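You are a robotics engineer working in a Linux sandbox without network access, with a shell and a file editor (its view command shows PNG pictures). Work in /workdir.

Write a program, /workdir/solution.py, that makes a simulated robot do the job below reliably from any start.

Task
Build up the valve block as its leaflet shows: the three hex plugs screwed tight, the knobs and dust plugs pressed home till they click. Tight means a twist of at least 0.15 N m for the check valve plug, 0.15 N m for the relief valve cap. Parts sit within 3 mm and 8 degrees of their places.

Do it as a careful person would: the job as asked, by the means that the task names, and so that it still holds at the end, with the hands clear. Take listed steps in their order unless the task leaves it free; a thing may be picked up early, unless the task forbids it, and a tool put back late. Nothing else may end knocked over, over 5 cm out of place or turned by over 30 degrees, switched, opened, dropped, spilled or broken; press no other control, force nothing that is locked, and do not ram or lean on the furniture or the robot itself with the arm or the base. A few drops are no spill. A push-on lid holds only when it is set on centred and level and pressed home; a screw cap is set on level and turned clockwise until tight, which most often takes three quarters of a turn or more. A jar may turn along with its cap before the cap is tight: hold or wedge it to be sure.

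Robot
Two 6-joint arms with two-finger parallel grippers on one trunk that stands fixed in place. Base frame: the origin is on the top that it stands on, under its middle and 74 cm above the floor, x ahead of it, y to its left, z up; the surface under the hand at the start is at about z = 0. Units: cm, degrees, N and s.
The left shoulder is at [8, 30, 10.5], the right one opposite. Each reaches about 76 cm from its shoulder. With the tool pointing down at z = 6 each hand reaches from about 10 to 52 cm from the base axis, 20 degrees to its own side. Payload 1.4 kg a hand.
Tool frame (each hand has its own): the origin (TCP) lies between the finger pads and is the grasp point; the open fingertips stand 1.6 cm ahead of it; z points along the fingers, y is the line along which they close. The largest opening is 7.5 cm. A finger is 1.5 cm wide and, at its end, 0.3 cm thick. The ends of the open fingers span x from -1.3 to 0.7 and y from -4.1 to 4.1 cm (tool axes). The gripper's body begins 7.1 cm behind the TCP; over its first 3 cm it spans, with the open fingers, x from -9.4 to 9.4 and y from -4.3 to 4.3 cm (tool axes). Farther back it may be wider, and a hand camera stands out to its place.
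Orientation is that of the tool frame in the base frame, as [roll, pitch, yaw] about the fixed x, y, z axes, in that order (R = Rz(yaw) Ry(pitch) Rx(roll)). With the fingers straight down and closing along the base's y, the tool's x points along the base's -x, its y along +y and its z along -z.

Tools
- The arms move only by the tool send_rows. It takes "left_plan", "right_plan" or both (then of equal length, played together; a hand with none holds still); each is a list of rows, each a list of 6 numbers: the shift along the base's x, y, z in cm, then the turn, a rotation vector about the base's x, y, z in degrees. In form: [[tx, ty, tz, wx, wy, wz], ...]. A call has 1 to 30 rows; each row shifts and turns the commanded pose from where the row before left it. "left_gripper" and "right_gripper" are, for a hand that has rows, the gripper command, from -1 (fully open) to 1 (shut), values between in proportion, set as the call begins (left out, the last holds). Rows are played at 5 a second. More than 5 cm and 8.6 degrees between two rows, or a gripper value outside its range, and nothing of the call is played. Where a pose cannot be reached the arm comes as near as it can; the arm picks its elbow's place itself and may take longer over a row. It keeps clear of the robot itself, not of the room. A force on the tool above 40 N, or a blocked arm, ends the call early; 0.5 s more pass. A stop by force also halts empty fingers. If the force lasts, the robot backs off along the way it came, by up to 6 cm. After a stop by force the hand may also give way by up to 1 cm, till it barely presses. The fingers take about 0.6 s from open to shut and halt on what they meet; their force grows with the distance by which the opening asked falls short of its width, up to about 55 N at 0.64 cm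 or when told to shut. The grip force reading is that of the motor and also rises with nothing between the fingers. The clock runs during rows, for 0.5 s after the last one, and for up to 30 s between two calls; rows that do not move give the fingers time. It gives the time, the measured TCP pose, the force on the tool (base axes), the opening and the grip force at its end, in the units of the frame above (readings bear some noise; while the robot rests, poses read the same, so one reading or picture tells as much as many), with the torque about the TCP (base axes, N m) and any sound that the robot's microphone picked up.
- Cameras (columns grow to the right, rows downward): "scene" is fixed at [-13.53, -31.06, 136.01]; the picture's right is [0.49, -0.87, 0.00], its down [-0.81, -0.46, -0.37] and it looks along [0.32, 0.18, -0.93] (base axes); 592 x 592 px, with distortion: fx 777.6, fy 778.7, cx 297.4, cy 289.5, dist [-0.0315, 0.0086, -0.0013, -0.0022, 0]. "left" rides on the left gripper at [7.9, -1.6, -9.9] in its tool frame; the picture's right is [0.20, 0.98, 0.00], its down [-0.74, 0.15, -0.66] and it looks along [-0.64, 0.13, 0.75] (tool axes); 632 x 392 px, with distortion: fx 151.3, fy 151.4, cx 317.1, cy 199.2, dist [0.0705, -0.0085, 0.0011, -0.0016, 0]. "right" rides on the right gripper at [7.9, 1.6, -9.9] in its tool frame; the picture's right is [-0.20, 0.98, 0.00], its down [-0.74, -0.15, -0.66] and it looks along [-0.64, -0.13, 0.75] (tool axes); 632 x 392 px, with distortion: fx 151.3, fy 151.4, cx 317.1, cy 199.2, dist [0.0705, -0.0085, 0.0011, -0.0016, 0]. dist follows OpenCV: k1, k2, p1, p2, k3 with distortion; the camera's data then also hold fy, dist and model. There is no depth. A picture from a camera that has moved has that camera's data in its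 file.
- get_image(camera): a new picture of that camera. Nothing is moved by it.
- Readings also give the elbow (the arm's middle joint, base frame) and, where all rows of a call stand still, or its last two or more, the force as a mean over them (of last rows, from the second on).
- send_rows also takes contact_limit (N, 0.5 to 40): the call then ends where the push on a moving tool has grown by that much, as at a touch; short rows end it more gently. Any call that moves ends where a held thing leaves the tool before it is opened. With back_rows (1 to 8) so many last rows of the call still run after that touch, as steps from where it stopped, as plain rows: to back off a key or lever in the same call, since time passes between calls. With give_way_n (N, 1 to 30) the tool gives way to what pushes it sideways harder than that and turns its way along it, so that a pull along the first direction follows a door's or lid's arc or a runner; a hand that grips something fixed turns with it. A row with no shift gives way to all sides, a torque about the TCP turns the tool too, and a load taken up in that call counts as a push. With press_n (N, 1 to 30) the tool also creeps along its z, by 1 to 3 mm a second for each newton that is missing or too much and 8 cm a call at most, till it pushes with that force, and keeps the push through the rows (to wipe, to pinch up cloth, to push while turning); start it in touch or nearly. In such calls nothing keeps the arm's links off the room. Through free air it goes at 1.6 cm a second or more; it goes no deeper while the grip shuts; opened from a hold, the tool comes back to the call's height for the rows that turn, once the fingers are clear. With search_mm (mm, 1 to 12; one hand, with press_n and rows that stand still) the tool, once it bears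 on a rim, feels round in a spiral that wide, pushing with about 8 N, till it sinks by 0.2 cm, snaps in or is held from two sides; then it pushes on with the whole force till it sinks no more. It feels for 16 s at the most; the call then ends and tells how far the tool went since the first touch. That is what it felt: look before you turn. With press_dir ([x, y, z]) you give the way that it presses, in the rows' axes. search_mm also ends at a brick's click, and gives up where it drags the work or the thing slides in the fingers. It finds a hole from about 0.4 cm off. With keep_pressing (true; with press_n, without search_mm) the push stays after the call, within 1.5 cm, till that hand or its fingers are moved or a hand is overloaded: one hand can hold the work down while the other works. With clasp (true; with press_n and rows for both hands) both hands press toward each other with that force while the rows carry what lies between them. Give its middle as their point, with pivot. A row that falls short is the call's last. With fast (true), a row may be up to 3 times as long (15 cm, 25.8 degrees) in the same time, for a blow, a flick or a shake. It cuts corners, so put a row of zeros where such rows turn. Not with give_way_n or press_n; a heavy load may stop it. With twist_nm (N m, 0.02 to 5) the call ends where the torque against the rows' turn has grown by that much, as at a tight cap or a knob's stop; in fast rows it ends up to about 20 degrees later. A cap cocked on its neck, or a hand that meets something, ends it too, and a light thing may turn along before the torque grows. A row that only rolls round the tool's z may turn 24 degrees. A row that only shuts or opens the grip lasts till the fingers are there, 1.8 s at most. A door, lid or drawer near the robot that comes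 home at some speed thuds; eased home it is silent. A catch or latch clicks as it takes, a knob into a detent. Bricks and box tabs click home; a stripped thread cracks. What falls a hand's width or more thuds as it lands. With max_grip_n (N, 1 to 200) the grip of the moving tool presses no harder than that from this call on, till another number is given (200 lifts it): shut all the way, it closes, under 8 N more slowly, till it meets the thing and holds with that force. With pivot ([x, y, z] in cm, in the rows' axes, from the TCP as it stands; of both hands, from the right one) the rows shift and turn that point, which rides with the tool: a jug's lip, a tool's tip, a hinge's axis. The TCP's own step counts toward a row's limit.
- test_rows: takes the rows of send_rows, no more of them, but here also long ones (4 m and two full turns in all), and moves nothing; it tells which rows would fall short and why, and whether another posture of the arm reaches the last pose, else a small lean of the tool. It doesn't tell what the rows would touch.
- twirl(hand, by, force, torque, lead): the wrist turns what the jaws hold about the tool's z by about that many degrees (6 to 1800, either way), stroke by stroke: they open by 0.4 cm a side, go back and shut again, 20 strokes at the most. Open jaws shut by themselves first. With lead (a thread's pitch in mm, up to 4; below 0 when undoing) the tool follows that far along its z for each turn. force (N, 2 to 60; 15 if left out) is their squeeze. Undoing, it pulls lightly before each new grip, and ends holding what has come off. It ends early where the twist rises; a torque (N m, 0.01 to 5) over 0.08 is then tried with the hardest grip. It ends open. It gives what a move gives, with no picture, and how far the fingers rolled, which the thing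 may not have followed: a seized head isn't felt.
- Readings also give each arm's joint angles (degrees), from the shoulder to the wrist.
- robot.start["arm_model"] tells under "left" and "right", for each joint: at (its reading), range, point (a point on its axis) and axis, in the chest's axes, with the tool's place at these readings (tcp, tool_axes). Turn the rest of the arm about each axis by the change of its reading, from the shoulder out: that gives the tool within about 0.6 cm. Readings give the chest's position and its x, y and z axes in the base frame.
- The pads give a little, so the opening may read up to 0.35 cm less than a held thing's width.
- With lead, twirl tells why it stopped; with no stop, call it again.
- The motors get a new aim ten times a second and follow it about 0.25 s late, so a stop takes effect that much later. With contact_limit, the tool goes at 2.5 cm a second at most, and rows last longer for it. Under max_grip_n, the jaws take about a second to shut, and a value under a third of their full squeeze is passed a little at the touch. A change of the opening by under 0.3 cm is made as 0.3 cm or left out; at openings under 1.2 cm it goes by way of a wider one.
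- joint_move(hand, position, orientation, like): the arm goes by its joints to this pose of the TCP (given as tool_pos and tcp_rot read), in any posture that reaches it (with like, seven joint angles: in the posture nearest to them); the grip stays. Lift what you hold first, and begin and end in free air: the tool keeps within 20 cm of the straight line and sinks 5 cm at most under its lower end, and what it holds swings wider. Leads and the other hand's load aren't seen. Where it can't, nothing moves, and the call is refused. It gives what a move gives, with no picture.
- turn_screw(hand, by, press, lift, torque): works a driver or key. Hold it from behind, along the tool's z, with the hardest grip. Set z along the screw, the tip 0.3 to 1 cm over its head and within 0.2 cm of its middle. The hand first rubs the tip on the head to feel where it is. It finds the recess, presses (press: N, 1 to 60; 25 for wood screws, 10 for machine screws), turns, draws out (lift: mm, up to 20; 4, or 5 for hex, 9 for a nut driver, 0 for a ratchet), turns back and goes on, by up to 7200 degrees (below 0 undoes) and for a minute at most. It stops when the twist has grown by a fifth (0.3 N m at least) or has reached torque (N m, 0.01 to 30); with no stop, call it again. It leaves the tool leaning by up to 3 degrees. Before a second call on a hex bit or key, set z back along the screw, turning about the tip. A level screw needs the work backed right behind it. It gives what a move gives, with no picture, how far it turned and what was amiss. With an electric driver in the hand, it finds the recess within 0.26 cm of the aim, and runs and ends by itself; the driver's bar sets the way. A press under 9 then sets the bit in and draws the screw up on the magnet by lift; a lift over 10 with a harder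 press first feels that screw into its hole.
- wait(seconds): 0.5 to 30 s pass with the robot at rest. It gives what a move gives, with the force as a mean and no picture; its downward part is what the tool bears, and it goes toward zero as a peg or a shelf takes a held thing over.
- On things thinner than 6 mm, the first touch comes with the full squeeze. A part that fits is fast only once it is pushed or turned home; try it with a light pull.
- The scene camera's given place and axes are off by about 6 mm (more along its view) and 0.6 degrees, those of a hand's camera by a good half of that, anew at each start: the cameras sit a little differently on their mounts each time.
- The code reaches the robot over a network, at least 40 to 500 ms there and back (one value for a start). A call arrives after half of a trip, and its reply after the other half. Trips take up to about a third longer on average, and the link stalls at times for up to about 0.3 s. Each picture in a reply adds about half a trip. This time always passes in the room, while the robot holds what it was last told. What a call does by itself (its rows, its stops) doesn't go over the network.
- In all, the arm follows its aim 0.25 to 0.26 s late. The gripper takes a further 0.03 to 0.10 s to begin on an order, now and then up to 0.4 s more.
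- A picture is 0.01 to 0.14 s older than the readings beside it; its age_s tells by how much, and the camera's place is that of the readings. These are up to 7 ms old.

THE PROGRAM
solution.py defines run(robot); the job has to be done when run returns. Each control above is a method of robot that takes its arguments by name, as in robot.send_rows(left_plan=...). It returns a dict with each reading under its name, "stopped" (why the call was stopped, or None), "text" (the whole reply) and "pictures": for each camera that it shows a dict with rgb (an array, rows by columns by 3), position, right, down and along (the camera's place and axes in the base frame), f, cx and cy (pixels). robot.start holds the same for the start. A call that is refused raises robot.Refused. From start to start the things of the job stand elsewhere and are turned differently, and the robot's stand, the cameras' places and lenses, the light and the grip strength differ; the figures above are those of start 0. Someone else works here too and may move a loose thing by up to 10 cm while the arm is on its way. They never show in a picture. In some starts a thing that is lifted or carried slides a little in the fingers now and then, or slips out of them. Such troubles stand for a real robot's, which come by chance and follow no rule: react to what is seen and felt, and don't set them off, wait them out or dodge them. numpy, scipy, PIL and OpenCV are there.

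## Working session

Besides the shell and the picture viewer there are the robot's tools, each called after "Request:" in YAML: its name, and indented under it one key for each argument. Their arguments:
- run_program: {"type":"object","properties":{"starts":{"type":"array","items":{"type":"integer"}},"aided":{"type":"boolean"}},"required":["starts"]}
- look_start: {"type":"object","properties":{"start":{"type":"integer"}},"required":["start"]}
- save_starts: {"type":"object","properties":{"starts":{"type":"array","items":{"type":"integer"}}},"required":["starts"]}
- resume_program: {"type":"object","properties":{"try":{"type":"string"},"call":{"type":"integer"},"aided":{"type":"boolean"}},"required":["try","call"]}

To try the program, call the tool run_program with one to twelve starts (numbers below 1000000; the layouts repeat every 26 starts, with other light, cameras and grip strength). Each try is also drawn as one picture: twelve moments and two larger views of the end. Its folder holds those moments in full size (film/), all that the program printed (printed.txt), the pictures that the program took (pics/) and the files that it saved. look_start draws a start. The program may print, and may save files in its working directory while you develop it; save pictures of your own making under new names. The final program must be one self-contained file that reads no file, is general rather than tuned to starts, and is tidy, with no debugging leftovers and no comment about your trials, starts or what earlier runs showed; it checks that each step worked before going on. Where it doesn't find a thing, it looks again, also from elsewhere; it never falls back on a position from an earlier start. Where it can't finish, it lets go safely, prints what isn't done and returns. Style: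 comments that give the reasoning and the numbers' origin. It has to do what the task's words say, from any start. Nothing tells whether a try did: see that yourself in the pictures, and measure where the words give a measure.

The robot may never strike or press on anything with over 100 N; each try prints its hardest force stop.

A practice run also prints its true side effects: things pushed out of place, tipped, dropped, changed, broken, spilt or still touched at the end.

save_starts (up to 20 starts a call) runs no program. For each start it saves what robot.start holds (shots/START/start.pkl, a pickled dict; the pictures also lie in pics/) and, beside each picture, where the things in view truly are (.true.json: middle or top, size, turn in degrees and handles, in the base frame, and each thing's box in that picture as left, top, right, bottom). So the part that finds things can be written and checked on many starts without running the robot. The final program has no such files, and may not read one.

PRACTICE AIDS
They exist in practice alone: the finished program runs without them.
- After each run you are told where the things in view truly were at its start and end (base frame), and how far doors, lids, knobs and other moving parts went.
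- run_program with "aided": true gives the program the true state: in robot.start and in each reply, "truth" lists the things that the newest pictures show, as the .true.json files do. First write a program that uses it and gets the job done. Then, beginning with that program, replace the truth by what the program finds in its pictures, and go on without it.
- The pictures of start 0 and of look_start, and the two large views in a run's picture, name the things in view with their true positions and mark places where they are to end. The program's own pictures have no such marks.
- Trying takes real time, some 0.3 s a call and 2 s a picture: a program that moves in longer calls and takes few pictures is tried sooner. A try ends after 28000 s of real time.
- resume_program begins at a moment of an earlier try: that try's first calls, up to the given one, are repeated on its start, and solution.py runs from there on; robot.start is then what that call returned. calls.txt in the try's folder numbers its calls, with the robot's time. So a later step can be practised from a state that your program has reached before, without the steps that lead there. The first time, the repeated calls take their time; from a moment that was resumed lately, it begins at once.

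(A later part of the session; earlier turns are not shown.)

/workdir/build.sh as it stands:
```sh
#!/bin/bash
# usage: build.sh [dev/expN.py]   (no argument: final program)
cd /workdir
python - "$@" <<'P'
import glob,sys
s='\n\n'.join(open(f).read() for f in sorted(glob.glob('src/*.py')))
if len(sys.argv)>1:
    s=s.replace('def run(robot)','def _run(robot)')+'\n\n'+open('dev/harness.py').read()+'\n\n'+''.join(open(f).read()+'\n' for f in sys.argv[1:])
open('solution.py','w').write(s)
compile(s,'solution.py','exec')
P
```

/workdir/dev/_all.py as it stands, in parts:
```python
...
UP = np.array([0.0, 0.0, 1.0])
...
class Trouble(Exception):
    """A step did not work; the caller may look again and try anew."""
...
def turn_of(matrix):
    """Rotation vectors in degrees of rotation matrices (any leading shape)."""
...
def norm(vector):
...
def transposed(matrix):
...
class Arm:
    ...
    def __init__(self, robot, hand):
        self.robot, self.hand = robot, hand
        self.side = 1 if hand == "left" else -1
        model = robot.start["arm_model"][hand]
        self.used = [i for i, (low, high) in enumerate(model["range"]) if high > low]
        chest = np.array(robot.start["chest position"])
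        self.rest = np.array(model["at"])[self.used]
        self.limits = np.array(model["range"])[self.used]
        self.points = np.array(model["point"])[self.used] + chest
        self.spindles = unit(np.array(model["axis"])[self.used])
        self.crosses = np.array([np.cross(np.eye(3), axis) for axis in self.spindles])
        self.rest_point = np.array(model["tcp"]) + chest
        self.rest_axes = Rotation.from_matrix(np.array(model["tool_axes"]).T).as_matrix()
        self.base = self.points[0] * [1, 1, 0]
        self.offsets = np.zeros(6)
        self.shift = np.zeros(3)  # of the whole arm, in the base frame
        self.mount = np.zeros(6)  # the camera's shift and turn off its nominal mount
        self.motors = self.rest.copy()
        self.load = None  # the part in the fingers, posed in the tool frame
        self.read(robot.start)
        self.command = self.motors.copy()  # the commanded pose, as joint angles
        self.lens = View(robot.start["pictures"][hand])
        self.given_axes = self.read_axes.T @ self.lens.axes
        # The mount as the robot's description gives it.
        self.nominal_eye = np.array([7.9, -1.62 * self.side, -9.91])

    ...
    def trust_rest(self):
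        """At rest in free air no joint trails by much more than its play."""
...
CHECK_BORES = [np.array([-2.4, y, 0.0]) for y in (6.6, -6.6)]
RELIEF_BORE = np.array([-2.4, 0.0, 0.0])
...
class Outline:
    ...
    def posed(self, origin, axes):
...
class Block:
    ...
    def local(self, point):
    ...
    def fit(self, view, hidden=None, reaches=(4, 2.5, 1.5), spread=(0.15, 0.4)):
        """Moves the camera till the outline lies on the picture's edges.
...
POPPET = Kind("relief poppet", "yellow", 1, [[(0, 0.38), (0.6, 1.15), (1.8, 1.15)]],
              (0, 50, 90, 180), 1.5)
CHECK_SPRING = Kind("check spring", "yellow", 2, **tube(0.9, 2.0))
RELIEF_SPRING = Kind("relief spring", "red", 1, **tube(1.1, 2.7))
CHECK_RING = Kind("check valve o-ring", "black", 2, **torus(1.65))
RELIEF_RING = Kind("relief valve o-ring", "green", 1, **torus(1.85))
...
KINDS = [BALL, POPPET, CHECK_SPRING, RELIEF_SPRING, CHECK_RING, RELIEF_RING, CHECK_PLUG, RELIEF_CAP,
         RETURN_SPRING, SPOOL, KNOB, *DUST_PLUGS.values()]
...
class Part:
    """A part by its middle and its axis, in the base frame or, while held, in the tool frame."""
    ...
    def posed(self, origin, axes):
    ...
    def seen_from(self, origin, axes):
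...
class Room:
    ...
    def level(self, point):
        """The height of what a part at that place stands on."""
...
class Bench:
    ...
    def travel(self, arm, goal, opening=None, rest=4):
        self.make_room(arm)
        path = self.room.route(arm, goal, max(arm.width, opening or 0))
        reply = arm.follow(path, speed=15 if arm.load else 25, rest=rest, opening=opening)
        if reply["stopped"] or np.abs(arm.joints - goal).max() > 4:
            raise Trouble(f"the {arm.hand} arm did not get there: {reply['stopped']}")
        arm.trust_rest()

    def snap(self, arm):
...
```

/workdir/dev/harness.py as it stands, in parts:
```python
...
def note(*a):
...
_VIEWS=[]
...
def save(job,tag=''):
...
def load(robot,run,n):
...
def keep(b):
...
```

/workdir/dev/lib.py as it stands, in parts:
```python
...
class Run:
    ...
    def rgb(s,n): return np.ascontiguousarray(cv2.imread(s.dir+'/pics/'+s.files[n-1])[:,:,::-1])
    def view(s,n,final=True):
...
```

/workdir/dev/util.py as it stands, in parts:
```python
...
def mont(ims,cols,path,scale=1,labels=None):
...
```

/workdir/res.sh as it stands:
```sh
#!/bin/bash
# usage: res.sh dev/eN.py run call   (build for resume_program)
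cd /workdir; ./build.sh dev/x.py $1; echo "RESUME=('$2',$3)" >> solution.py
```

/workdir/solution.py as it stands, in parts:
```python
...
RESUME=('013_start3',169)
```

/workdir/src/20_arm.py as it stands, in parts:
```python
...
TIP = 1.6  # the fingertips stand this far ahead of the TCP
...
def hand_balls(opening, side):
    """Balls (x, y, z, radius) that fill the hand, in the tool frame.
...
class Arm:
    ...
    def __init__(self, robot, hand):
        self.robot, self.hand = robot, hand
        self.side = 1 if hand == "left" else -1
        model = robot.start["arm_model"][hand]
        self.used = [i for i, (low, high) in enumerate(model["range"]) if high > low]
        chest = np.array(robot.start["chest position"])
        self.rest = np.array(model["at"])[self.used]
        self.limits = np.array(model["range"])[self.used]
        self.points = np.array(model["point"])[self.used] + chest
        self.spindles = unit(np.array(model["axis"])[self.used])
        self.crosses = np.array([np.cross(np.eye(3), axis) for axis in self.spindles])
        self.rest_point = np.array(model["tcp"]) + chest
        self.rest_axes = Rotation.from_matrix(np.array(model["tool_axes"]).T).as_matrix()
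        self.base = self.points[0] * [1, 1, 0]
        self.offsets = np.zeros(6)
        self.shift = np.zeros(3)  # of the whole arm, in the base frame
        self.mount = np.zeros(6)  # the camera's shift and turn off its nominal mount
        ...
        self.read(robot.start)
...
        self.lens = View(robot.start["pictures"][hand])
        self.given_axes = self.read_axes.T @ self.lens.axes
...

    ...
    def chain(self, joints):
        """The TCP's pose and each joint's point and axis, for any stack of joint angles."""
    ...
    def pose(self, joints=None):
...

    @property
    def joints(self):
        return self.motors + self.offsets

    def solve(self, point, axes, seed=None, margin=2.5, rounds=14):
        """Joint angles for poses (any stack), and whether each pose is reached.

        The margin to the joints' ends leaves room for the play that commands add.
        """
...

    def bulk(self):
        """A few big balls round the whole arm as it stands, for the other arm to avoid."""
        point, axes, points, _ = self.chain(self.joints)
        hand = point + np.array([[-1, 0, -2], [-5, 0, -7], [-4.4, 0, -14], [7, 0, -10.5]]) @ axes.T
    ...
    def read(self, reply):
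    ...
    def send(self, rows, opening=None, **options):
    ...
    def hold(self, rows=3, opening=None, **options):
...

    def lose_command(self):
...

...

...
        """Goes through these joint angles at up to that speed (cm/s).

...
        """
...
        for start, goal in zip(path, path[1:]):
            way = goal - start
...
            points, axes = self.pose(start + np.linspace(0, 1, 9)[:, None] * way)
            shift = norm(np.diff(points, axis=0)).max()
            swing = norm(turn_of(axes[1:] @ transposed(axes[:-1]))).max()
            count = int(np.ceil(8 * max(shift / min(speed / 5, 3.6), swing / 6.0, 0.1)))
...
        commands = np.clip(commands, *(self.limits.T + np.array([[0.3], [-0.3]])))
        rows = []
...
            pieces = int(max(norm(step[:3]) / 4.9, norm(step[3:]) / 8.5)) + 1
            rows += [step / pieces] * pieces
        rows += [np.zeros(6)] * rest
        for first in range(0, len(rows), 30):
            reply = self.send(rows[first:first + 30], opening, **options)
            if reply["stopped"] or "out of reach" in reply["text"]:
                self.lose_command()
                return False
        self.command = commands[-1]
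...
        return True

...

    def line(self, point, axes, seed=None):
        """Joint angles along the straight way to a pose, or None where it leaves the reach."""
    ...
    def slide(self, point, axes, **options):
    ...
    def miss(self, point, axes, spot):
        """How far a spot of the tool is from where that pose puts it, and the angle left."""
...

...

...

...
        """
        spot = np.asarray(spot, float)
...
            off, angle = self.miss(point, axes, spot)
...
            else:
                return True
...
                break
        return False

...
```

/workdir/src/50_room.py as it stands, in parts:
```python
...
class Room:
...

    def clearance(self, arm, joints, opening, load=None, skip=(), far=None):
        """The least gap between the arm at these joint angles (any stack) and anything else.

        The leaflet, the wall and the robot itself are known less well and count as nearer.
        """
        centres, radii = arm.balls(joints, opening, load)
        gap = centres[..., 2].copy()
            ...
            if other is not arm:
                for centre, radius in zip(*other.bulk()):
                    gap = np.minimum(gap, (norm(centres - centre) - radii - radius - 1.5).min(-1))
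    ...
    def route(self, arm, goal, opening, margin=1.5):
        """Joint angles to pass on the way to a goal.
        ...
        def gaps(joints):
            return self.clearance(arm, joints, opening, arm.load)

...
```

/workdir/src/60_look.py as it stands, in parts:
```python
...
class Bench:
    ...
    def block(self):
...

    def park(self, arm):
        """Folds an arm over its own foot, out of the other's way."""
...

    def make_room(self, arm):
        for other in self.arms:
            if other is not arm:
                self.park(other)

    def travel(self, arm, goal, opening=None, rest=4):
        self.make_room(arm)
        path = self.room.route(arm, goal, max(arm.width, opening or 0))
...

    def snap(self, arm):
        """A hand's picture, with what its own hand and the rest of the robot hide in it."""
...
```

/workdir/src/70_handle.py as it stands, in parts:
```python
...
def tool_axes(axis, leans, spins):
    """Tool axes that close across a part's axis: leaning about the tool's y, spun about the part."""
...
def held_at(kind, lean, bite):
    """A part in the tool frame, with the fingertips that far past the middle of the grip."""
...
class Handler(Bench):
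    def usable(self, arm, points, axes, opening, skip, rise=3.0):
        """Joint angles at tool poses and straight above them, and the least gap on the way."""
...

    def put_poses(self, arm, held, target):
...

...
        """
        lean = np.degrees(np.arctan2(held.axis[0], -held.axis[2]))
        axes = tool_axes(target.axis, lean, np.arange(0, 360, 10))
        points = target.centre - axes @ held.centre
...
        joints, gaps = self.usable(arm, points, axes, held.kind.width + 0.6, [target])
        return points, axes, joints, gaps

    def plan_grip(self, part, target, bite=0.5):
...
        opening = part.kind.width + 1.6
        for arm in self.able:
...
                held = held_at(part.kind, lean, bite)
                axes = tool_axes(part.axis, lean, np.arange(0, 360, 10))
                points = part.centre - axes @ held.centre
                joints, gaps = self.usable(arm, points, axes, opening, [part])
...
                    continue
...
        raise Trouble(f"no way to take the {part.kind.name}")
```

```bash
cd /workdir && python - <<'P'
s=open('src/20_arm.py').read()
a=s.index("    def lose_command"); b=s.index("    def line(")
s=s[:a]+'''    def lose_command(self):
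        """After a stop or a call that moves by itself, the command is only roughly known."""
        self.command, self.sure = self.motors.copy(), False

    def rows_through(self, commands):
        """Rows that lead from the commanded pose through these commanded joint angles."""
        points, axes = self.pose(np.vstack([self.command, commands]))
        return np.c_[np.diff(points, axis=0), turn_of(axes[1:] @ transposed(axes[:-1]))]

    def follow(self, path, speed=20.0, rest=2, opening=None, free=True, **options):
        """Goes through these joint angles at up to that speed (cm/s).

        Each joint is commanded past its goal by its lead, the way it is going. A free move,
        which touches nothing, shows what the leads are in that posture.
        """
        path, commands = np.vstack([self.joints, path]), []
        for start, goal in zip(path, path[1:]):
            way = goal - start
            heading = np.sign(way) * (np.abs(way) > 0.04)
            lead = np.choose(heading.astype(int), [self.leads.mean(0), *self.leads], mode="wrap")
            points, axes = self.pose(start + np.linspace(0, 1, 9)[:, None] * way)
            shift = norm(np.diff(points, axis=0)).max()
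            swing = norm(turn_of(axes[1:] @ transposed(axes[:-1]))).max()
            count = int(np.ceil(8 * max(shift / min(speed / 5, 3.6), swing / 6.0, 0.1)))
            commands += [start + way * (i + 1) / count - self.offsets + lead for i in range(count)]
        commands = np.clip(commands, *(self.limits.T + np.array([[0.3], [-0.3]])))
        rows = []
        for step in self.rows_through(commands):  # a call's limits: 5 cm and 8.6 degrees a row
            pieces = int(max(norm(step[:3]) / 4.9, norm(step[3:]) / 8.5)) + 1
            rows += [step / pieces] * pieces
        rows += [np.zeros(6)] * rest
        for first in range(0, len(rows), 30):
            reply = self.send(rows[first:first + 30], opening, **options)
            if reply["stopped"] or "out of reach" in reply["text"]:
                self.lose_command()
                return False
        self.command = commands[-1]
        if free and rest >= 3:
            self.learn(heading, lead, heading * (self.joints - start) > 0.03)
        return True

    def learn(self, heading, lead, moved):
        """Takes how far the joints trail now as their leads; one that stuck needs more."""
        if not self.sure:
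            self.command, self.sure = self.motors + lead, True
            return
        trail = np.clip(self.command - self.motors, -self.PLAY - 1, self.PLAY + 1)
        self.command = self.motors + trail
        for leads, sign in zip(self.leads, (1, -1)):
            leads[:] = np.where(heading == sign, trail + 0.1 * sign * ~moved, leads)
        # The dead band cannot be much narrower or wider than it usually is.
        excess = self.leads[0] - self.leads[1]
        excess -= np.clip(excess, 1.2 * self.PLAY, 3.2 * self.PLAY)
        self.leads += excess * [-1 * (heading < 0), 1 * (heading > 0)]

'''+s[b:]
a=s.index("    def settle(")
s=s[:a]+'''    def sink(self, depth, speed=3.0, rest=3, **options):
        point, axes = self.pose()
        return self.slide(point - depth * UP, axes, speed=speed, rest=rest, **options)

    def settle(self, point, axes, within=0.04, spot=(0, 0, TIP), height=0.25):
        """Brings a spot of the tool onto the vertical through where that pose puts it.

        The last tenths of a millimetre are made with the wrist alone, whose lever is short.
        """
        spot = np.asarray(spot, float)
        for _ in range(7):
            off, angle = self.miss(point, axes, spot)
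            if norm(off[:2]) > 0.35 or abs(off[2]) > height or angle > 2:
                moved = self.slide(point, axes, speed=5.0, rest=3)
            elif norm(off[:2]) > within:
                now, now_axes, points, spindles = self.chain(self.joints)
                ease = np.array([0.25, 0.05, 0.05, 1.0, 1.0, 0.3])
                pull = np.cross(spindles, now + now_axes @ spot - points)[:, :2].T * ease
                step = np.degrees(ease * (np.linalg.pinv(pull) @ off[:2]))
                moved = self.follow([self.joints + step], rest=3)
            else:
                return True
            if not moved:
                break
        return False

    def can_reach(self, path):
        """Asks the robot, which knows best where it would meet its own body."""
        path = np.vstack([self.joints, path]) - self.offsets
        steps = [np.linspace(start, goal, 4)[1:] for start, goal in zip(path, path[1:])]
        rows = self.rows_through(np.vstack(steps)[-30:]).round(3).tolist()
        return "fall short" not in self.robot.test_rows(**{self.hand + "_plan": rows})["text"]
'''
s=s.replace("""        self.command = self.motors.copy()  # the commanded pose, as joint angles
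""","""        self.command, self.sure = self.motors.copy(), True  # the commanded pose, as joint angles
        self.leads = np.array([self.PLAY, -self.PLAY])  # for rising and for falling angles
""")
open('src/20_arm.py','w').write(s)
s=open('src/60_look.py').read()
s=s.replace("""        reply = arm.follow(path, speed=15 if arm.load else 25, rest=rest, opening=opening)
        if reply["stopped"] or np.abs(arm.joints - goal).max() > 4:
            raise Trouble(f"the {arm.hand} arm did not get there: {reply['stopped']}")
        arm.trust_rest()
""","""        if not arm.follow(path, speed=15 if arm.load else 25, rest=rest, opening=opening):
            raise Trouble(f"the {arm.hand} arm did not get there")
""")
open('src/60_look.py','w').write(s)
s=open('src/70_handle.py').read()
a=s.index("    def put_poses")
s=s[:a]+'''    def put_poses(self, arm, held, target):
        """The postures that bring a held part toward a target pose, spun about its axis.

        They stop where the fingers are just clear of the block.
        """
        lean = np.degrees(np.arctan2(held.axis[0], -held.axis[2]))
        axes = tool_axes(target.axis, lean, np.arange(0, 360, 10))
        points = target.centre - axes @ held.centre
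        tips = hand_balls(held.kind.width, arm.side)[:6]
        lowest = (points[:, None] + tips[:, :3] @ transposed(axes))[..., 2].min() - 0.15
        points[:, 2] += max(self.room.level(target.centre) + 0.1 - lowest, 0)
        joints, gaps = self.usable(arm, points, axes, held.kind.width + 0.6, [target])
        return points, axes, joints, gaps

    def plan_grip(self, part, target, bite=0.5):
        options = []
        opening = part.kind.width + 1.6
        for arm in self.able:
            for lean in (0, -15, 15, -30, 30, -42):
                held = held_at(part.kind, lean, bite)
                axes = tool_axes(part.axis, lean, np.arange(0, 360, 10))
                points = part.centre - axes @ held.centre
                joints, gaps = self.usable(arm, points, axes, opening, [part])
                if gaps.max() < 0.1 or self.put_poses(arm, held, target)[3].max() < 0:
                    continue
                cost = (abs(lean) / 15 - np.minimum(gaps, 0.6) + np.abs(joints[:, 0, 5]) / 100
                        + np.abs(joints[:, 0, 4] - 90) / 60 + norm(part.centre - arm.base) / 30)
                options += [(cost[i], arm, points[i], axes[i], joints[i], held, opening)
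                            for i in np.flatnonzero(gaps >= 0.1)]
        for _, arm, point, axes, joints, held, opening in sorted(options, key=lambda o: o[0])[:60]:
            if norm(point - arm.base) > 19 or arm.can_reach(joints[::-1]):
                return arm, point, axes, joints, held, opening
        raise Trouble(f"no way to take the {part.kind.name}")
'''
open('src/70_handle.py','w').write(s)
P
cat > dev/x.py <<'P'
def near_truth(p,name):
    T=[t for t in _VIEWS[-1]['truth'] if name.endswith(t['name'])]
    return min(T,key=lambda t:norm(p-t['centre'])) if T else None
def said(r):
    k=[l for l in r['text'].split('\n') if not l.startswith(('left_','right_','time','chest','truth')) and 'joints allow' not in l]
    return (r['stopped'],k)
def take(b,part,target,grip=30,bite=.5):
    arm,p,A,q,held,op=b.plan_grip(part,target,bite)
    b.travel(arm,q[1],op); v=b.snap(arm); t=near_truth(part.centre,part.kind.name)
    if t and 0.5<norm(part.centre-t['centre'])<11:
        note('moved'); part.centre=np.array(t['centre']); return take(b,part,target,grip,bite)
    arm.slide(p+0.8*UP,A,speed=6,rest=3); arm.slide(p,A,speed=4,rest=3); m=arm.miss(p,A,[0,0,TIP])[0]; ok=arm.settle(p,A,0.1,height=0.12)
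    note('take',part.kind.name,arm.hand,held.axis,m,ok,arm.miss(p,A,[0,0,TIP])[0])
    held=part.seen_from(*arm.pose()); r=arm.hold(7,0.0,max_grip_n=grip); note('  width',arm.width,r[arm.hand+'_grasp_force'],held.centre)
    held.centre[1]=0; arm.load=held; b.room.parts.remove(part)
    arm.follow(q[1:],speed=6,rest=2); v=b.snap(arm); t=near_truth(part.centre,part.kind.name)
    if t: note('  in hand truth',(np.array(t['centre'])-arm.pose()[0])@arm.pose()[1],t['tilt'],arm.width,'pic',v.number)
    return arm
def hover(b,arm,target,up=1.0,off=(0,0,0)):
    P,A,Q,g=b.put_poses(arm,arm.load,target)
    cost=np.where(g<0,np.inf,np.abs(Q[:,0,5])/60+np.abs(Q[:,0,4]-90)/40+norm(Q[:,1]-arm.joints)/300); i=cost.argmin()
    A=A[i]; p=target.centre-A@arm.load.centre; q,ok=arm.solve(p+(up+1.5)*UP,A,Q[i,1]); b.travel(arm,q)
    arm.slide(p+(up+0.5)*UP,A,speed=6,rest=3); v=b.snap(arm); f,n,sh=b.block.fit(v,v.hidden); spot=arm.load.at(0)
    tip=arm.pose()[0]+arm.pose()[1]@spot; err=f.eye+f.axes@v.axes.T@(tip-v.eye)-tip; arm.err=err
    t=near_truth(tip,arm.load.kind.name); c=arm.load.posed(*arm.pose()).centre+err
    p=p-err+off; c0=_STATE['calls']; arm.slide(p+up*UP,A,speed=4,rest=3); ok=arm.settle(p+up*UP,A,0.03,spot)
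    note('  hover',n,'err',err,ok,_STATE['calls']-c0,arm.miss(p+up*UP,A,spot)[0],'truth-belief',None if t is None else (t['centre']-c,t['tilt']),'pic',v.number)
    return p,A
def low(b,arm): return b.block.local(arm.load.posed(*arm.pose()).at(0)+arm.err)
def let_go(b,arm,extra=1.0):
    k=arm.load.kind; arm.hold(4,arm.width+extra,max_grip_n=200); arm.load=None; arm.sink(-4,speed=6); p=arm.pose()[0]
    v=b.snap(arm); t=near_truth(p,k.name); note('  truth after',None if t is None else (b.block.local(t['centre']),t['tilt']),'pic',v.number)
def nearest(b,kind): return min((p for p in b.room.parts if p.kind is kind),key=lambda p:norm(p.centre-b.block.origin))
def at(b,kind,bore,end): return Part(kind,b.block.point(bore)+(end+kind.length/2)*UP)
def search(b,arm,bore,n=8,mm=5,**k):
    r=arm.hold(3,press_n=n,search_mm=mm,press_dir=[0,0,-1],**k); arm.lose_command(); note('  search',low(b,arm)-bore,r[arm.hand+'_wrist_force'],said(r))
def resume(robot):
    b=load(robot,*RESUME); b.__class__=Handler
    for a in b.arms:
        if not hasattr(a,'leads'): a.leads=np.array([a.PLAY,-a.PLAY]); a.sure=True
    return b
P
cat > dev/e6.py <<'P'
def _main(robot):
    b=resume(robot); b.room.parts.append(Part(CHECK_SPRING,[13.4,30.5,1.0]))
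    try:
        for kind,bore,end,up,off in [(POPPET,RELIEF_BORE,-0.9,1.0,0),(CHECK_SPRING,CHECK_BORES[0],-0.95,1.1,0.25),(RELIEF_SPRING,RELIEF_BORE,-1.5,1.6,0)]:
            try:
                tg=at(b,kind,bore,end); arm=take(b,nearest(b,kind),tg); p,A=hover(b,arm,tg,up,np.array([off,0,0]))
                arm.sink(up,free=False); note('  down',low(b,arm)-bore,arm.reply[arm.hand+'_wrist_force'])
                if low(b,arm)[2]>end+0.25: search(b,arm,bore)
                let_go(b,arm); save(b,kind.name)
            except Trouble as e: note('TROUBLE',kind.name,e)
        for kind,bore,grip in [(CHECK_RING,CHECK_BORES[0],4),(CHECK_RING,CHECK_BORES[1],10),(RELIEF_RING,RELIEF_BORE,6)]:
            try:
                tg=at(b,kind,bore,0.0); arm=take(b,nearest(b,kind),tg,grip,0.2); p,A=hover(b,arm,tg,0.6)
                arm.sink(0.8,free=False); note('  down',low(b,arm)-bore,arm.reply[arm.hand+'_wrist_force']); b.snap(arm)
                let_go(b,arm); save(b,kind.name)
            except Trouble as e: note('TROUBLE',kind.name,e)
    finally: keep(b)
P
sed -i 's#./build.sh $1;#./build.sh dev/x.py $1;#' res.sh; sed -i "s/k.get('push',1),k.get('rest',2)/self.leads.copy(),k.get('rest',2)/" dev/harness.py; ./res.sh dev/e6.py 013_start3 169; tail -2 runs/013_start3/calls.txt
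```

```text
168 297.6 s send_rows
169 297.7 s get_image
```

Request:
resume_program:
  try: "013_start3"
  call: 169
  aided: true

```text
start 3: the program ran to its end; ended at 442 s after 93 calls; force stops 0; side effects: none; picture: runs/015_start3/film.png
truly, at the start (base frame, cm): steel ball middle [33.1, 29.5, 2.8], turned 54.0 degrees; check spring middle [13.4, 30.5, 1.0], turned -95.0 degrees; check valve o-ring middle [20.8, 30.7, 2.9], turned -84.0 degrees; return spring middle [41.0, 12.7, 1.1], turned 79.0 degrees; valve spool middle [38.7, 26.5, 4.5], turned -84.0 degrees; steel ball middle [48.9, -26.3, 1.0], turned -39.0 degrees; check spring middle [40.7, -38.2, 1.0], turned -169.0 degrees; check valve o-ring middle [19.1, -31.6, 2.9], turned -93.0 degrees; return spring middle [33.6, 6.7, 1.1], turned -5.0 degrees; valve spool middle [36.8, -26.4, 4.5], turned -93.0 degrees; relief poppet middle [25.7, 22.5, 2.7], turned 32.0 degrees; relief spring middle [47.1, 27.1, 1.4], turned -50.0 degrees; relief valve o-ring middle [30.7, -32.3, 2.9], turned -93.0 degrees; check valve plug middle [34.5, -12.4, 1.4], turned 74.0 degrees; spool knob middle [32.1, 24.3, 3.1], turned 170.0 degrees; check valve plug middle [24.3, -40.5, 1.4], turned -85.0 degrees
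truly, at the end (base frame, cm): steel ball middle [23.5, 6.4, 2.5], turned 24.0 degrees; check spring middle [13.4, 30.5, 1.0], turned -95.0 degrees; check valve o-ring middle [20.8, 30.9, 2.9], turned -84.0 degrees; return spring middle [41.0, 12.7, 1.1], turned 79.0 degrees; valve spool middle [38.9, 26.4, 4.5], turned -84.0 degrees; steel ball middle [23.6, -6.8, 2.5], turned 20.0 degrees; check spring middle [23.6, -6.9, 4.1], turned -110.0 degrees; check valve o-ring middle [19.3, -31.7, 2.9], turned -92.0 degrees; valve spool middle [36.8, -26.4, 4.5], turned -93.0 degrees; relief poppet middle [23.6, -0.3, 1.5], turned 41.0 degrees; relief spring middle [47.1, 27.1, 1.4], turned -50.0 degrees; relief valve o-ring middle [31.8, -32.5, 2.7], turned -88.0 degrees; check valve plug middle [34.5, -12.4, 1.4], turned 74.0 degrees; spool knob middle [32.3, 24.3, 3.1], turned 170.0 degrees; dust plug middle [14.5, 20.2, 1.2], turned 121.0 degrees; check valve plug middle [24.3, -40.5, 1.4], turned -85.0 degrees
calls 93 pics 19 cpu 3
```

```bash
cd /workdir; cat runs/015_start3/notes.txt
```

```text
[4 p1 305s] take relief poppet right [-0.5   0.   -0.87] [ 0.01 -0.01 -0.07] True [ 0.01 -0.01 -0.07]
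[5 p1 308s]   width 2.2 26.1 [ 0.34 -0.01  1.68]
[7 p2 309s]   in hand truth [0.34 0.04 1.66] 0 2.2 pic 2
[18 p3 326s]   hover 216 err [-0.05 -0.13  0.03] False 8 [0.06 0.07 0.22] truth-belief (array([-0.03,  0.13,  0.23]), 1) pic 3
[19 p3 327s]   down [ 0.02  0.06 -0.83] [0.5, -1.2, 1.3]
[22 p4 331s]   truth after (array([-2.46, -0.03, -5.  ]), 0) pic 4
[22 p4 331s] SNAP 191 relief poppet
[22 p4 331s] TROUBLE check spring no way to take the check spring
[22 p4 331s] TROUBLE relief spring no way to take the relief spring
[27 p5 341s] take check valve o-ring right [-0.67  0.   -0.74] [-0.07 -0.3  -0.76] True [-0.02 -0.09 -0.1 ]
[28 p5 344s]   width 3.83 6.1 [0.14 0.01 1.41]
[30 p6 346s]   in hand truth [2.16 0.1  4.  ] 0 1.94 pic 6
[41 p7 362s]   hover 131 err [-0.07 -0.17 -0.03] False 8 [0.01 0.   0.03] truth-belief (array([-2.76, 24.76, -4.95]), 0) pic 7
[42 p7 364s]   down [-0.06 -0.1  -0.27] [-0.5, -1.0, 0.4]
[46 p9 368s]   truth after (array([-5.22, 31.17, -3.6 ]), 0) pic 9
[46 p9 368s] SNAP 215 check valve o-ring
[51 p10 378s] take check valve o-ring right [ 0.  0. -1.] [-0.02  0.07 -0.03] True [-0.02  0.07 -0.03]
[52 p10 381s]   width 2.99 10.1 [0.07 0.04 1.43]
[54 p11 383s]   in hand truth [ 0.14 -0.11  4.66] 0 1.34 pic 11
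[65 p12 400s]   hover 169 err [0.06 0.08 0.02] False 8 [0.02 0.04 0.03] truth-belief (array([ -4.63, -24.39,  -4.67]), 0) pic 12
[66 p12 402s]   down [ 0.04  0.06 -0.22] [0.9, 0.2, 2.1]
[70 p14 406s]   truth after (array([ -6.8 , -31.43,  -3.6 ]), 0) pic 14
[70 p14 406s] SNAP 239 check valve o-ring
[74 p15 413s] take relief valve o-ring right [ 0.  0. -1.] [ 0.04  0.02 -0.02] True [ 0.04  0.02 -0.02]
[75 p15 416s]   width 3.41 6.9 [-0.03  0.02  1.42]
[77 p16 418s]   in hand truth [-0.95  0.01  4.75] 28 2.09 pic 16
[88 p17 436s]   hover 215 err [ 0.06  0.05 -0.  ] False 8 [-0.01 -0.02 -0.05] truth-belief (array([  8.09, -32.15,  -4.84]), 28) pic 17
[89 p17 437s]   down [-0.09 -0.16 -0.17] [0.8, -0.3, 1.1]
[93 p19 441s]   truth after (array([  5.7 , -32.24,  -3.8 ]), 28) pic 19
[93 p19 441s] SNAP 262 relief valve o-ring
```

```bash
cd /workdir/dev; cat > a.py <<'P'
from lib import *
r=Run((15,3))
for h,c,q0,path,q1,leads,rest in r.extra['moves']:
    if c in list(range(55,66))+list(range(81,89)):
        a=r.arms[h]; f=lambda q:(lambda p,A:p+A@[0,0,TIP])(*a.pose(q))
        print(c,'want',path[-1]-q0,'got',q1-q0,'L',leads[:,[0,3,4]].T.ravel())
ims=[cv2.resize(r.view(n).rgb[90:250,220:420],None,fx=2,fy=2,interpolation=cv2.INTER_CUBIC) for n in (5,6,10,11,15,16)]
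mont(ims,3,'../v/a.png')
for i in (51,52,53): print(r.log[i][1].keys(),r.log[i][2].get('right_width'),r.log[i][2].get('right_grasp_force'),r.log[i][2].get('right_wrist_force'),r.log[i][2]['stopped'])
P
python a.py
```

```text
55 want [ 70.45  37.   -38.92   2.49   0.01 -19.77] got [ 70.58  36.93 -39.01   1.91  -0.51 -20.39] L [ 0.44 -1.    0.09 -1.28  0.77 -0.97]
56 want [-0.13  0.3   2.08 -1.65  0.51  0.62] got [-0.71  0.83  2.43 -1.42  1.06  0.79] L [ 0.44 -0.41  0.09 -1.5   0.23 -0.97]
58 want [ 0.59 -0.59  0.93 -1.43 -0.62 -0.16] got [ 0.31 -0.14  0.97 -1.64 -0.45 -0.29] L [ 0.72 -0.41  0.09 -1.3   0.23 -1.14]
59 want [ 0.05  0.    0.    0.09 -0.54  0.01] got [ 0.21  0.    0.01  0.48 -0.43  0.  ] L [ 0.55 -0.41 -0.3  -1.3   0.23 -1.25]
60 want [-0.01 -0.   -0.   -0.4   0.12 -0.  ] got [ 0.    0.02  0.   -0.32  0.22  0.03] L [ 0.55 -0.41 -0.3  -1.38  0.12 -1.25]
61 want [ 0.01 -0.   -0.   -0.09 -0.07  0.  ] got [ 0.    0.02  0.   -0.19  0.    0.  ] L [ 0.55 -0.41 -0.3  -1.29  0.12 -1.42]
62 want [ 0.06 -0.51 -0.05  0.23  0.03  0.09] got [ 0.13 -0.4  -0.03  0.07  0.    0.39] L [ 0.48 -0.41 -0.14 -1.29  0.12 -1.42]
63 want [-0.02  0.    0.    0.12  0.19 -0.  ] got [ 0.    0.1  -0.09  0.39  0.23  0.  ] L [ 0.48 -0.41 -0.42 -1.29  0.08 -1.42]
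64 want [ 0.   -0.   -0.   -0.19 -0.01  0.  ] got [ 0.   -0.07  0.   -0.08  0.    0.  ] L [ 0.48 -0.41 -0.42 -1.4   0.08 -1.42]
65 want [ 0.   -0.   -0.   -0.1  -0.01  0.  ] got [0.   0.01 0.   0.   0.   0.  ] L [ 0.48 -0.41 -0.42 -1.6   0.08 -1.42]
81 want [-0.04 -0.39  0.79 -0.9  -0.33  0.1 ] got [ 0.   -0.04  0.24 -0.49 -0.2   0.  ] L [ 0.96  0.16 -0.02 -1.58 -0.09 -1.1 ]
82 want [ 0.01  0.    0.    0.12 -0.07  0.  ] got [0.   0.02 0.   0.61 0.   0.  ] L [ 0.96  0.16 -0.51 -1.58 -0.09 -1.27]
83 want [ 0.01 -0.   -0.   -0.5  -0.07  0.  ] got [ 0.    0.01  0.   -0.28  0.    0.  ] L [ 0.96  0.16 -0.51 -1.68 -0.09 -1.43]
84 want [ 0.01 -0.   -0.   -0.22 -0.07  0.  ] got [ 0.    0.    0.   -0.92 -0.3   0.  ] L [ 0.96  0.16 -0.17 -0.98 -0.09 -1.2 ]
85 want [-0.02  0.    0.    0.7   0.18 -0.  ] got [ 0.    0.04 -0.07  0.68  0.   -0.05] L [ 0.96  0.16 -0.14 -0.98  0.19 -1.2 ]
86 want [-0.02  0.    0.    0.1   0.17 -0.  ] got [0.  0.  0.  0.  0.4 0. ] L [ 0.96  0.16  0.05 -0.98 -0.04 -1.2 ]
87 want [ 0.02  0.    0.    0.1  -0.16  0.  ] got [ 0.    0.    0.    0.28 -0.1   0.  ] L [ 0.96  0.16 -0.13 -0.98 -0.04 -1.26]
88 want [ 0.01 -0.   -0.   -0.18 -0.08  0.  ] got [ 0.   -0.03  0.01 -0.24 -0.1   0.  ] L [ 0.96  0.16 -0.1  -0.92 -0.04 -1.24]
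dict_keys(['max_grip_n', 'right_gripper', 'right_plan']) 2.99 10.1 [-0.3, -0.3, 4.1] None
dict_keys(['right_plan']) 1.34 0.0 [0.1, 0.1, -1.2] stopped in row 4 (right hand): the held thing left the tool; the commanded pose is now the measured one
dict_keys(['camera']) None None None None
```

View /workdir/v/a.png

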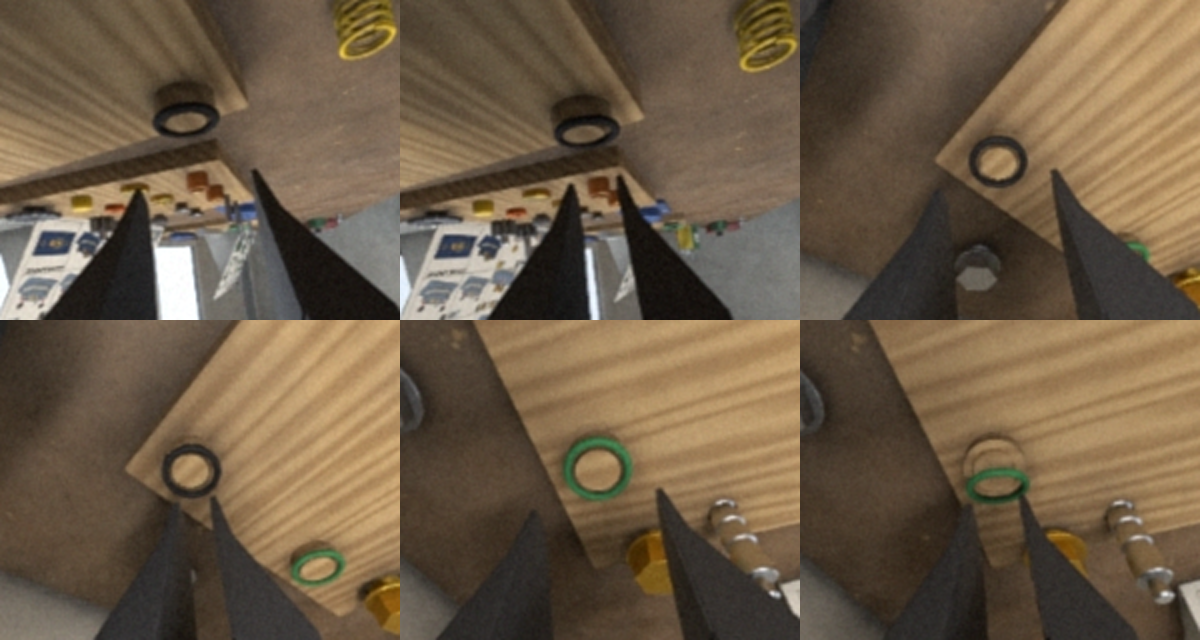

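```bash
cd /workdir/dev; cat >> lib.py <<'P'
class _NoRobot:
    def test_rows(s,**k): return {'text':'ok'}
def snapshot(run,n,cls=None):
    import _all
    class U(pickle.Unpickler):
        def persistent_load(s,p):
            if p[0]=='robot': return _NoRobot()
            if p[0]=='kind': return next(k for k in KINDS if k.name==p[1])
            return getattr(_all,p[1])
    job,t=U(open(f'/workdir/runs/{run}/snap_{n}.pkl','rb')).load()
    return job,t
P
cat > a.py <<'P'
from lib import *
import time
b,T=snapshot('015_start3',191); print(b.room.leaflets[0][0],[ (c,) for c,_,_ in b.room.trays])
r=Run((15,3)); print([e[2]['text'][:150] for e in r.log if e[0]=='test_rows'][:3])
for kind in (CHECK_SPRING,RELIEF_SPRING):
    part=[p for p in b.room.parts if p.kind is kind][0]; arm=b.arms[0]; print(part.centre)
    for lean in (0,-15,15,-30,30,-42):
        held=held_at(kind,lean,.5); A=tool_axes(UP,lean,np.arange(0,360,10)); P=part.centre-A@held.centre; t=time.time()
        q,g=b.usable(arm,P,A,kind.width+1.6,[part]); print(lean,(g>-9).sum(),np.sort(g)[-3:],g.argmax()*10,round(time.time()-t,2),b.put_poses(arm,held,Part(kind,b.block.point(RELIEF_BORE)))[3].max())
P
python a.py
```

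```text
[56.08 -0.79 13.67] [(array([30.09, 25.51,  0.  ]),), (array([ 27.99, -25.97,   0.  ]),)]
['every row is in reach']
[13.4 30.5  1. ]
0 28 [-1.44 -0.86 -0.83] 40 0.03 -7.533481415947309
-15 22 [-2.58 -2.53 -2.  ] 30 0.02 -9.0
15 28 [-0.09  0.31  0.41] 60 0.02 -7.828706951918539
-30 14 [-3.67 -3.64 -3.41] 300 0.02 -8.83028566720177
30 29 [0.31 0.36 0.5 ] 50 0.03 -7.517867883710075
-42 0 [-9. -9. -9.] 0 0.01 -8.867944489669023
[47.1 27.1  1.4]
0 24 [1.45 1.75 1.75] 60 0.02 -7.732377475491993
-15 22 [0.45 0.64 0.72] 20 0.02 -9.0
15 10 [-0.77 -0.36 -0.36] 110 0.02 -7.809118368752266
-30 19 [0.77 0.85 1.5 ] 290 0.02 -8.83386175385581
30 9 [0.81 1.67 1.67] 100 0.02 -7.506462751391412
-42 18 [0.77 1.43 1.54] 300 0.02 -8.876368165098736
```

```bash
cd /workdir && python - <<'P'
s=open('src/20_arm.py').read()
s=s.replace('''    def bulk(self):
        """A few big balls round the whole arm as it stands, for the other arm to avoid."""
        point, axes, points, _ = self.chain(self.joints)''','''    @property
    def home(self):
        """The posture in which the arm is folded over its own foot, out of the other's way."""
        return np.array([-18.0 * self.side - 12, -25, 100, 84, 90, 0])

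    def bulk(self, joints=None):
        """A few big balls round the whole arm, for the other arm to avoid."""
        point, axes, points, _ = self.chain(self.joints if joints is None else joints)''')
s=s.replace("def settle(self, point, axes, within=0.04,","def settle(self, point, axes, within=0.07,").replace("        for _ in range(7):\n            off, angle","        for _ in range(6):\n            off, angle")
s=s.replace("""            leads[:] = np.where(heading == sign, trail + 0.1 * sign * ~moved, leads)""","""            leads += (heading == sign) * np.where(moved, 0.7 * (trail - leads), 0.12 * sign)""")
open('src/20_arm.py','w').write(s)
s=open('src/50_room.py').read()
s=s.replace("skip=(), far=None):","skip=(), now=False):").replace("""        The leaflet, the wall and the robot itself are known less well and count as nearer.
""","""        The leaflet, the wall and the robot itself are known less well and count as nearer.
        The other arm counts as folded away, unless the question is about now.
""").replace("zip(*other.bulk()):","zip(*other.bulk(None if now else other.home)):").replace("return self.clearance(arm, joints, opening, arm.load)","return self.clearance(arm, joints, opening, arm.load, now=True)")
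open('src/50_room.py','w').write(s)
s=open('src/60_look.py').read()
a=s.index("    def park"); b=s.index("    def travel")
s=s[:a]+'''    def make_room(self, arm):
        for other in self.arms:
            if other is not arm and np.abs(other.joints - other.home).max() > 6:
                other.follow(self.room.route(other, other.home, other.width), speed=25, rest=1)

'''+s[b:]
open('src/60_look.py','w').write(s)
P
sed -i 's/arm.settle(p+up\*UP,A,0.03,spot)/arm.settle(p+up*UP,A,0.06,spot)/' dev/x.py
cat > dev/e6.py <<'P'
def _main(robot):
    b=resume(robot)
    try:
        for kind,bore,end,up,off in [(CHECK_SPRING,CHECK_BORES[0],-0.95,1.1,0.25),(RELIEF_SPRING,RELIEF_BORE,-1.5,1.6,0)]:
            try:
                tg=at(b,kind,bore,end); arm=take(b,nearest(b,kind),tg); p,A=hover(b,arm,tg,up,np.array([off,0,0]))
                arm.sink(up,free=False); note('  down',low(b,arm)-bore,arm.reply[arm.hand+'_wrist_force'])
                if low(b,arm)[2]>end+0.25: search(b,arm,bore)
                let_go(b,arm); save(b,kind.name)
            except Trouble as e: note('TROUBLE',kind.name,e)
        for kind,bore,grip,bite in [(CHECK_RING,CHECK_BORES[0],4,.5),(CHECK_RING,CHECK_BORES[1],10,.6),(RELIEF_RING,RELIEF_BORE,3,.7)]:
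            try:
                tg=at(b,kind,bore,bite-.1); part=min((p for p in b.room.parts if p.kind is kind),key=lambda p:norm(p.centre-tg.centre))
                arm=take(b,part,tg,grip,bite); p,A=hover(b,arm,tg,0.6)
                arm.sink(0.7,free=False); note('  down',low(b,arm)-bore,arm.reply[arm.hand+'_wrist_force'],arm.width); b.snap(arm)
                let_go(b,arm); save(b,kind.name)
            except Trouble as e: note('TROUBLE',kind.name,e)
    finally: keep(b)
P
./res.sh dev/e6.py 015_start3 191
```

```text
(no output)
```

Request:
resume_program:
  try: "015_start3"
  call: 191
  aided: true

```text
start 3: the program ran to its end; ended at 495 s after 99 calls; force stops 0; side effects: none; picture: runs/016_start3/film.png
truly, at the start (base frame, cm): steel ball middle [33.1, 29.5, 2.8], turned 54.0 degrees; check spring middle [13.4, 30.5, 1.0], turned -95.0 degrees; check valve o-ring middle [20.8, 30.7, 2.9], turned -84.0 degrees; return spring middle [41.0, 12.7, 1.1], turned 79.0 degrees; valve spool middle [38.7, 26.5, 4.5], turned -84.0 degrees; steel ball middle [48.9, -26.3, 1.0], turned -39.0 degrees; check spring middle [40.7, -38.2, 1.0], turned -169.0 degrees; check valve o-ring middle [19.1, -31.6, 2.9], turned -93.0 degrees; return spring middle [33.6, 6.7, 1.1], turned -5.0 degrees; valve spool middle [36.8, -26.4, 4.5], turned -93.0 degrees; relief poppet middle [25.7, 22.5, 2.7], turned 32.0 degrees; relief spring middle [47.1, 27.1, 1.4], turned -50.0 degrees; relief valve o-ring middle [30.7, -32.3, 2.9], turned -93.0 degrees; check valve plug middle [34.5, -12.4, 1.4], turned 74.0 degrees; spool knob middle [32.1, 24.3, 3.1], turned 170.0 degrees; check valve plug middle [24.3, -40.5, 1.4], turned -85.0 degrees
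truly, at the end (base frame, cm): steel ball middle [23.6, 6.3, 2.5], turned 16.0 degrees; check spring middle [23.7, 6.4, 4.1], turned -134.0 degrees; check valve o-ring middle [21.8, 30.7, 2.7], turned -88.0 degrees; return spring middle [41.0, 12.7, 1.1], turned 79.0 degrees; valve spool middle [38.7, 26.5, 4.5], turned -84.0 degrees; steel ball middle [23.6, -6.8, 2.5], turned 20.0 degrees; check spring middle [23.6, -6.9, 4.1], turned -110.0 degrees; check valve o-ring middle [19.2, -31.6, 2.9], turned -92.0 degrees; valve spool middle [36.9, -26.4, 4.5], turned -93.0 degrees; relief poppet middle [23.6, -0.3, 1.5], turned 41.0 degrees; relief spring middle [23.8, -0.3, 3.8], turned -121.0 degrees; relief valve o-ring middle [31.8, -32.3, 2.7], turned -92.0 degrees; check valve plug middle [34.5, -12.4, 1.4], turned 74.0 degrees; spool knob middle [37.5, 21.2, 3.1], turned 170.0 degrees; dust plug middle [14.5, 20.2, 1.2], turned 121.0 degrees; check valve plug middle [24.3, -40.5, 1.4], turned -85.0 degrees
calls 99 pics 22 cpu 7
```

```bash
cd /workdir; cat runs/016_start3/notes.txt
```

```text
[8 p1 342s] take check spring left [ 0.5   0.   -0.87] [0.07 0.   0.05] True [0.07 0.   0.05]
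[9 p1 345s]   width 1.65 25.8 [-0.34 -0.06  1.59]
[11 p2 346s]   in hand truth [-0.37  0.02  1.58] 1 1.65 pic 2
[16 p3 356s]   hover 220 err [ 0.17 -0.05 -0.19] True 2 [-0.04  0.03 -0.07] truth-belief (array([-0.19,  0.01,  0.32]), 1) pic 3
[17 p3 357s]   down [ 0.36 -0.07 -0.84] [0.3, 0.2, 2.0]
[18 p3 359s] TROUBLE check spring the pose is out of reach
[23 p4 371s] take relief spring left [ 0.  0. -1.] [-0.12 -0.14 -0.04] True [-0.04  0.   -0.08]
[24 p4 374s]   width 2.09 27.6 [0.04 0.01 2.18]
[26 p5 376s]   in hand truth [-0.08 -0.14  2.29] 1 2.09 pic 5
[35 p6 394s]   hover 215 err [-0.09 -0.08 -0.1 ] True 6 [ 0.02 -0.04 -0.02] truth-belief (array([ 0.02, -0.05, -0.12]), 2) pic 6
[36 p6 396s]   down [-0.02  0.06 -1.55] [-0.4, -0.2, 2.2]
[39 p7 400s]   truth after (array([-2.26, -0.03, -2.7 ]), 0) pic 7
[39 p7 400s] SNAP 230 relief spring
[44 p8 408s] take check valve o-ring left [ 0.  0. -1.] [0.04 0.02 0.01] True [0.04 0.02 0.01]
[45 p8 412s]   width 3.06 3.8 [-0.04  0.01  1.09]
[47 p9 413s]   in hand truth [-0.67 -0.08  4.56] 33 1.87 pic 9
[52 p10 422s]   hover 164 err [-0.02 -0.07 -0.05] True 2 [-0.04 -0.03  0.06] truth-belief (array([-2.01, 24.27, -5.31]), 32) pic 10
[53 p10 423s]   down [-0.01  0.09  0.1 ] [0.2, -0.7, 0.8] 0.0
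[57 p12 428s]   truth after (array([-4.22, 30.97, -3.8 ]), 32) pic 12
[57 p12 428s] SNAP 248 check valve o-ring
[66 p13 442s] take check valve o-ring right [ 0.  0. -1.] [-0.13  0.03 -0.05] True [ 0.09 -0.03 -0.1 ]
[67 p13 446s]   width 2.99 11.5 [-0.09  0.03  1.1 ]
[69 p14 447s]   in hand truth [ 0.15 -0.08  4.22] 0 1.45 pic 14
[73 p15 455s]   hover 171 err [0.06 0.09 0.04] True 1 [-0.04  0.01 -0.01] truth-belief (array([ -4.47, -24.58,  -5.34]), 0) pic 15
[74 p15 457s]   down [ 0.02 -0.04  0.41] [-0.2, 0.3, 1.1] 0.0
[78 p17 461s]   truth after (array([ -6.9 , -31.32,  -3.6 ]), 0) pic 17
[78 p17 461s] SNAP 269 check valve o-ring
[84 p18 472s] take relief valve o-ring right [ 0.  0. -1.] [-0.09  0.08 -0.15] True [-0.03  0.01  0.07]
[85 p18 475s]   width 3.45 2.6 [0.03 0.   0.83]
[87 p19 477s]   in hand truth [-0.57  0.18  4.39] 29 2.0 pic 19
[94 p20 489s]   hover 214 err [ 0.02  0.03 -0.01] True 4 [-0.    0.   -0.02] truth-belief (array([  8.08, -31.81,  -5.62]), 29) pic 20
[95 p20 490s]   down [ 0.01 -0.01  0.58] [0.7, 0.9, 0.7] 0.0
[99 p22 494s]   truth after (array([  5.7 , -32.04,  -3.8 ]), 29) pic 22
[99 p22 494s] SNAP 290 relief valve o-ring
```

```bash
cd /workdir && python - <<'P'
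s=open('dev/x.py').read()
s=s.replace("def take(b,part,target,grip=30,bite=.5):","def take(b,part,target,grip=30,bite=.5,to=0.0):").replace("return take(b,part,target,grip,bite)","return take(b,part,target,grip,bite,to)")
s=s.replace("r=arm.hold(7,0.0,max_grip_n=grip);","r=arm.hold(7,to,max_grip_n=grip); b.snap(arm) if to else 0;")
s=s.replace("t['tilt'],arm.width,'pic',v.number)","t['tilt'],arm.width,'pic',v.number,arm.reply['stopped'],arm.reply[arm.hand+'_grasp_force'])")
s=s.replace("arm.sink(-4,speed=6)","arm.sink(-2.5,speed=6)")
open('dev/x.py','w').write(s)
P
cat > dev/e6.py <<'P'
def _main(robot):
    b=resume(robot)
    try:
        for kind,bore,grip,bite,to in [(CHECK_RING,CHECK_BORES[0],200,.4,3.08),(CHECK_RING,CHECK_BORES[1],4,.4,2.8),(RELIEF_RING,RELIEF_BORE,4,.15,3.1)]:
            try:
                tg=at(b,kind,bore,bite-.1); part=min((p for p in b.room.parts if p.kind is kind),key=lambda p:norm(p.centre-tg.centre))
                arm=take(b,part,tg,grip,bite,to); p,A=hover(b,arm,tg,0.6)
                arm.sink(0.7,free=False); note('  down',low(b,arm)-bore,arm.reply[arm.hand+'_wrist_force'],arm.width); b.snap(arm)
                let_go(b,arm); save(b,kind.name)
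            except Trouble as e: note('TROUBLE',kind.name,e)
    finally: keep(b)
P
./res.sh dev/e6.py 016_start3 230
```

```text
(no output)
```

Request:
resume_program:
  try: "016_start3"
  call: 230
  aided: true

```text
start 3: the program ran to its end; ended at 491 s after 62 calls; force stops 0; side effects: none; picture: runs/017_start3/film.png
truly, at the start (base frame, cm): steel ball middle [33.1, 29.5, 2.8], turned 54.0 degrees; check spring middle [13.4, 30.5, 1.0], turned -95.0 degrees; check valve o-ring middle [20.8, 30.7, 2.9], turned -84.0 degrees; return spring middle [41.0, 12.7, 1.1], turned 79.0 degrees; valve spool middle [38.7, 26.5, 4.5], turned -84.0 degrees; steel ball middle [48.9, -26.3, 1.0], turned -39.0 degrees; check spring middle [40.7, -38.2, 1.0], turned -169.0 degrees; check valve o-ring middle [19.1, -31.6, 2.9], turned -93.0 degrees; return spring middle [33.6, 6.7, 1.1], turned -5.0 degrees; valve spool middle [36.8, -26.4, 4.5], turned -93.0 degrees; relief poppet middle [25.7, 22.5, 2.7], turned 32.0 degrees; relief spring middle [47.1, 27.1, 1.4], turned -50.0 degrees; relief valve o-ring middle [30.7, -32.3, 2.9], turned -93.0 degrees; check valve plug middle [34.5, -12.4, 1.4], turned 74.0 degrees; spool knob middle [32.1, 24.3, 3.1], turned 170.0 degrees; check valve plug middle [24.3, -40.5, 1.4], turned -85.0 degrees
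truly, at the end (base frame, cm): check spring middle [23.7, 6.4, 4.1], turned -134.0 degrees; check valve o-ring middle [23.5, 6.5, 6.3], turned -148.0 degrees; return spring middle [41.0, 12.7, 1.1], turned 79.0 degrees; valve spool middle [38.7, 26.5, 4.5], turned -84.0 degrees; steel ball middle [23.6, -6.8, 2.5], turned 20.0 degrees; check spring middle [23.6, -6.9, 4.1], turned -110.0 degrees; check valve o-ring middle [20.2, -31.5, 2.7], turned -95.0 degrees; valve spool middle [36.8, -26.4, 4.5], turned -93.0 degrees; relief poppet middle [23.6, -0.3, 1.5], turned 41.0 degrees; relief spring middle [23.8, -0.3, 3.8], turned -121.0 degrees; relief valve o-ring middle [31.5, -32.2, 2.9], turned -92.0 degrees; check valve plug middle [34.5, -12.4, 1.4], turned 74.0 degrees; spool knob middle [37.7, 21.7, 3.1], turned 132.0 degrees; dust plug middle [14.5, 20.2, 1.2], turned 121.0 degrees; check valve plug middle [24.3, -40.5, 1.4], turned -85.0 degrees; spool knob middle [12.9, -4.6, 1.3], turned -145.0 degrees
calls 62 pics 18 cpu 2
```

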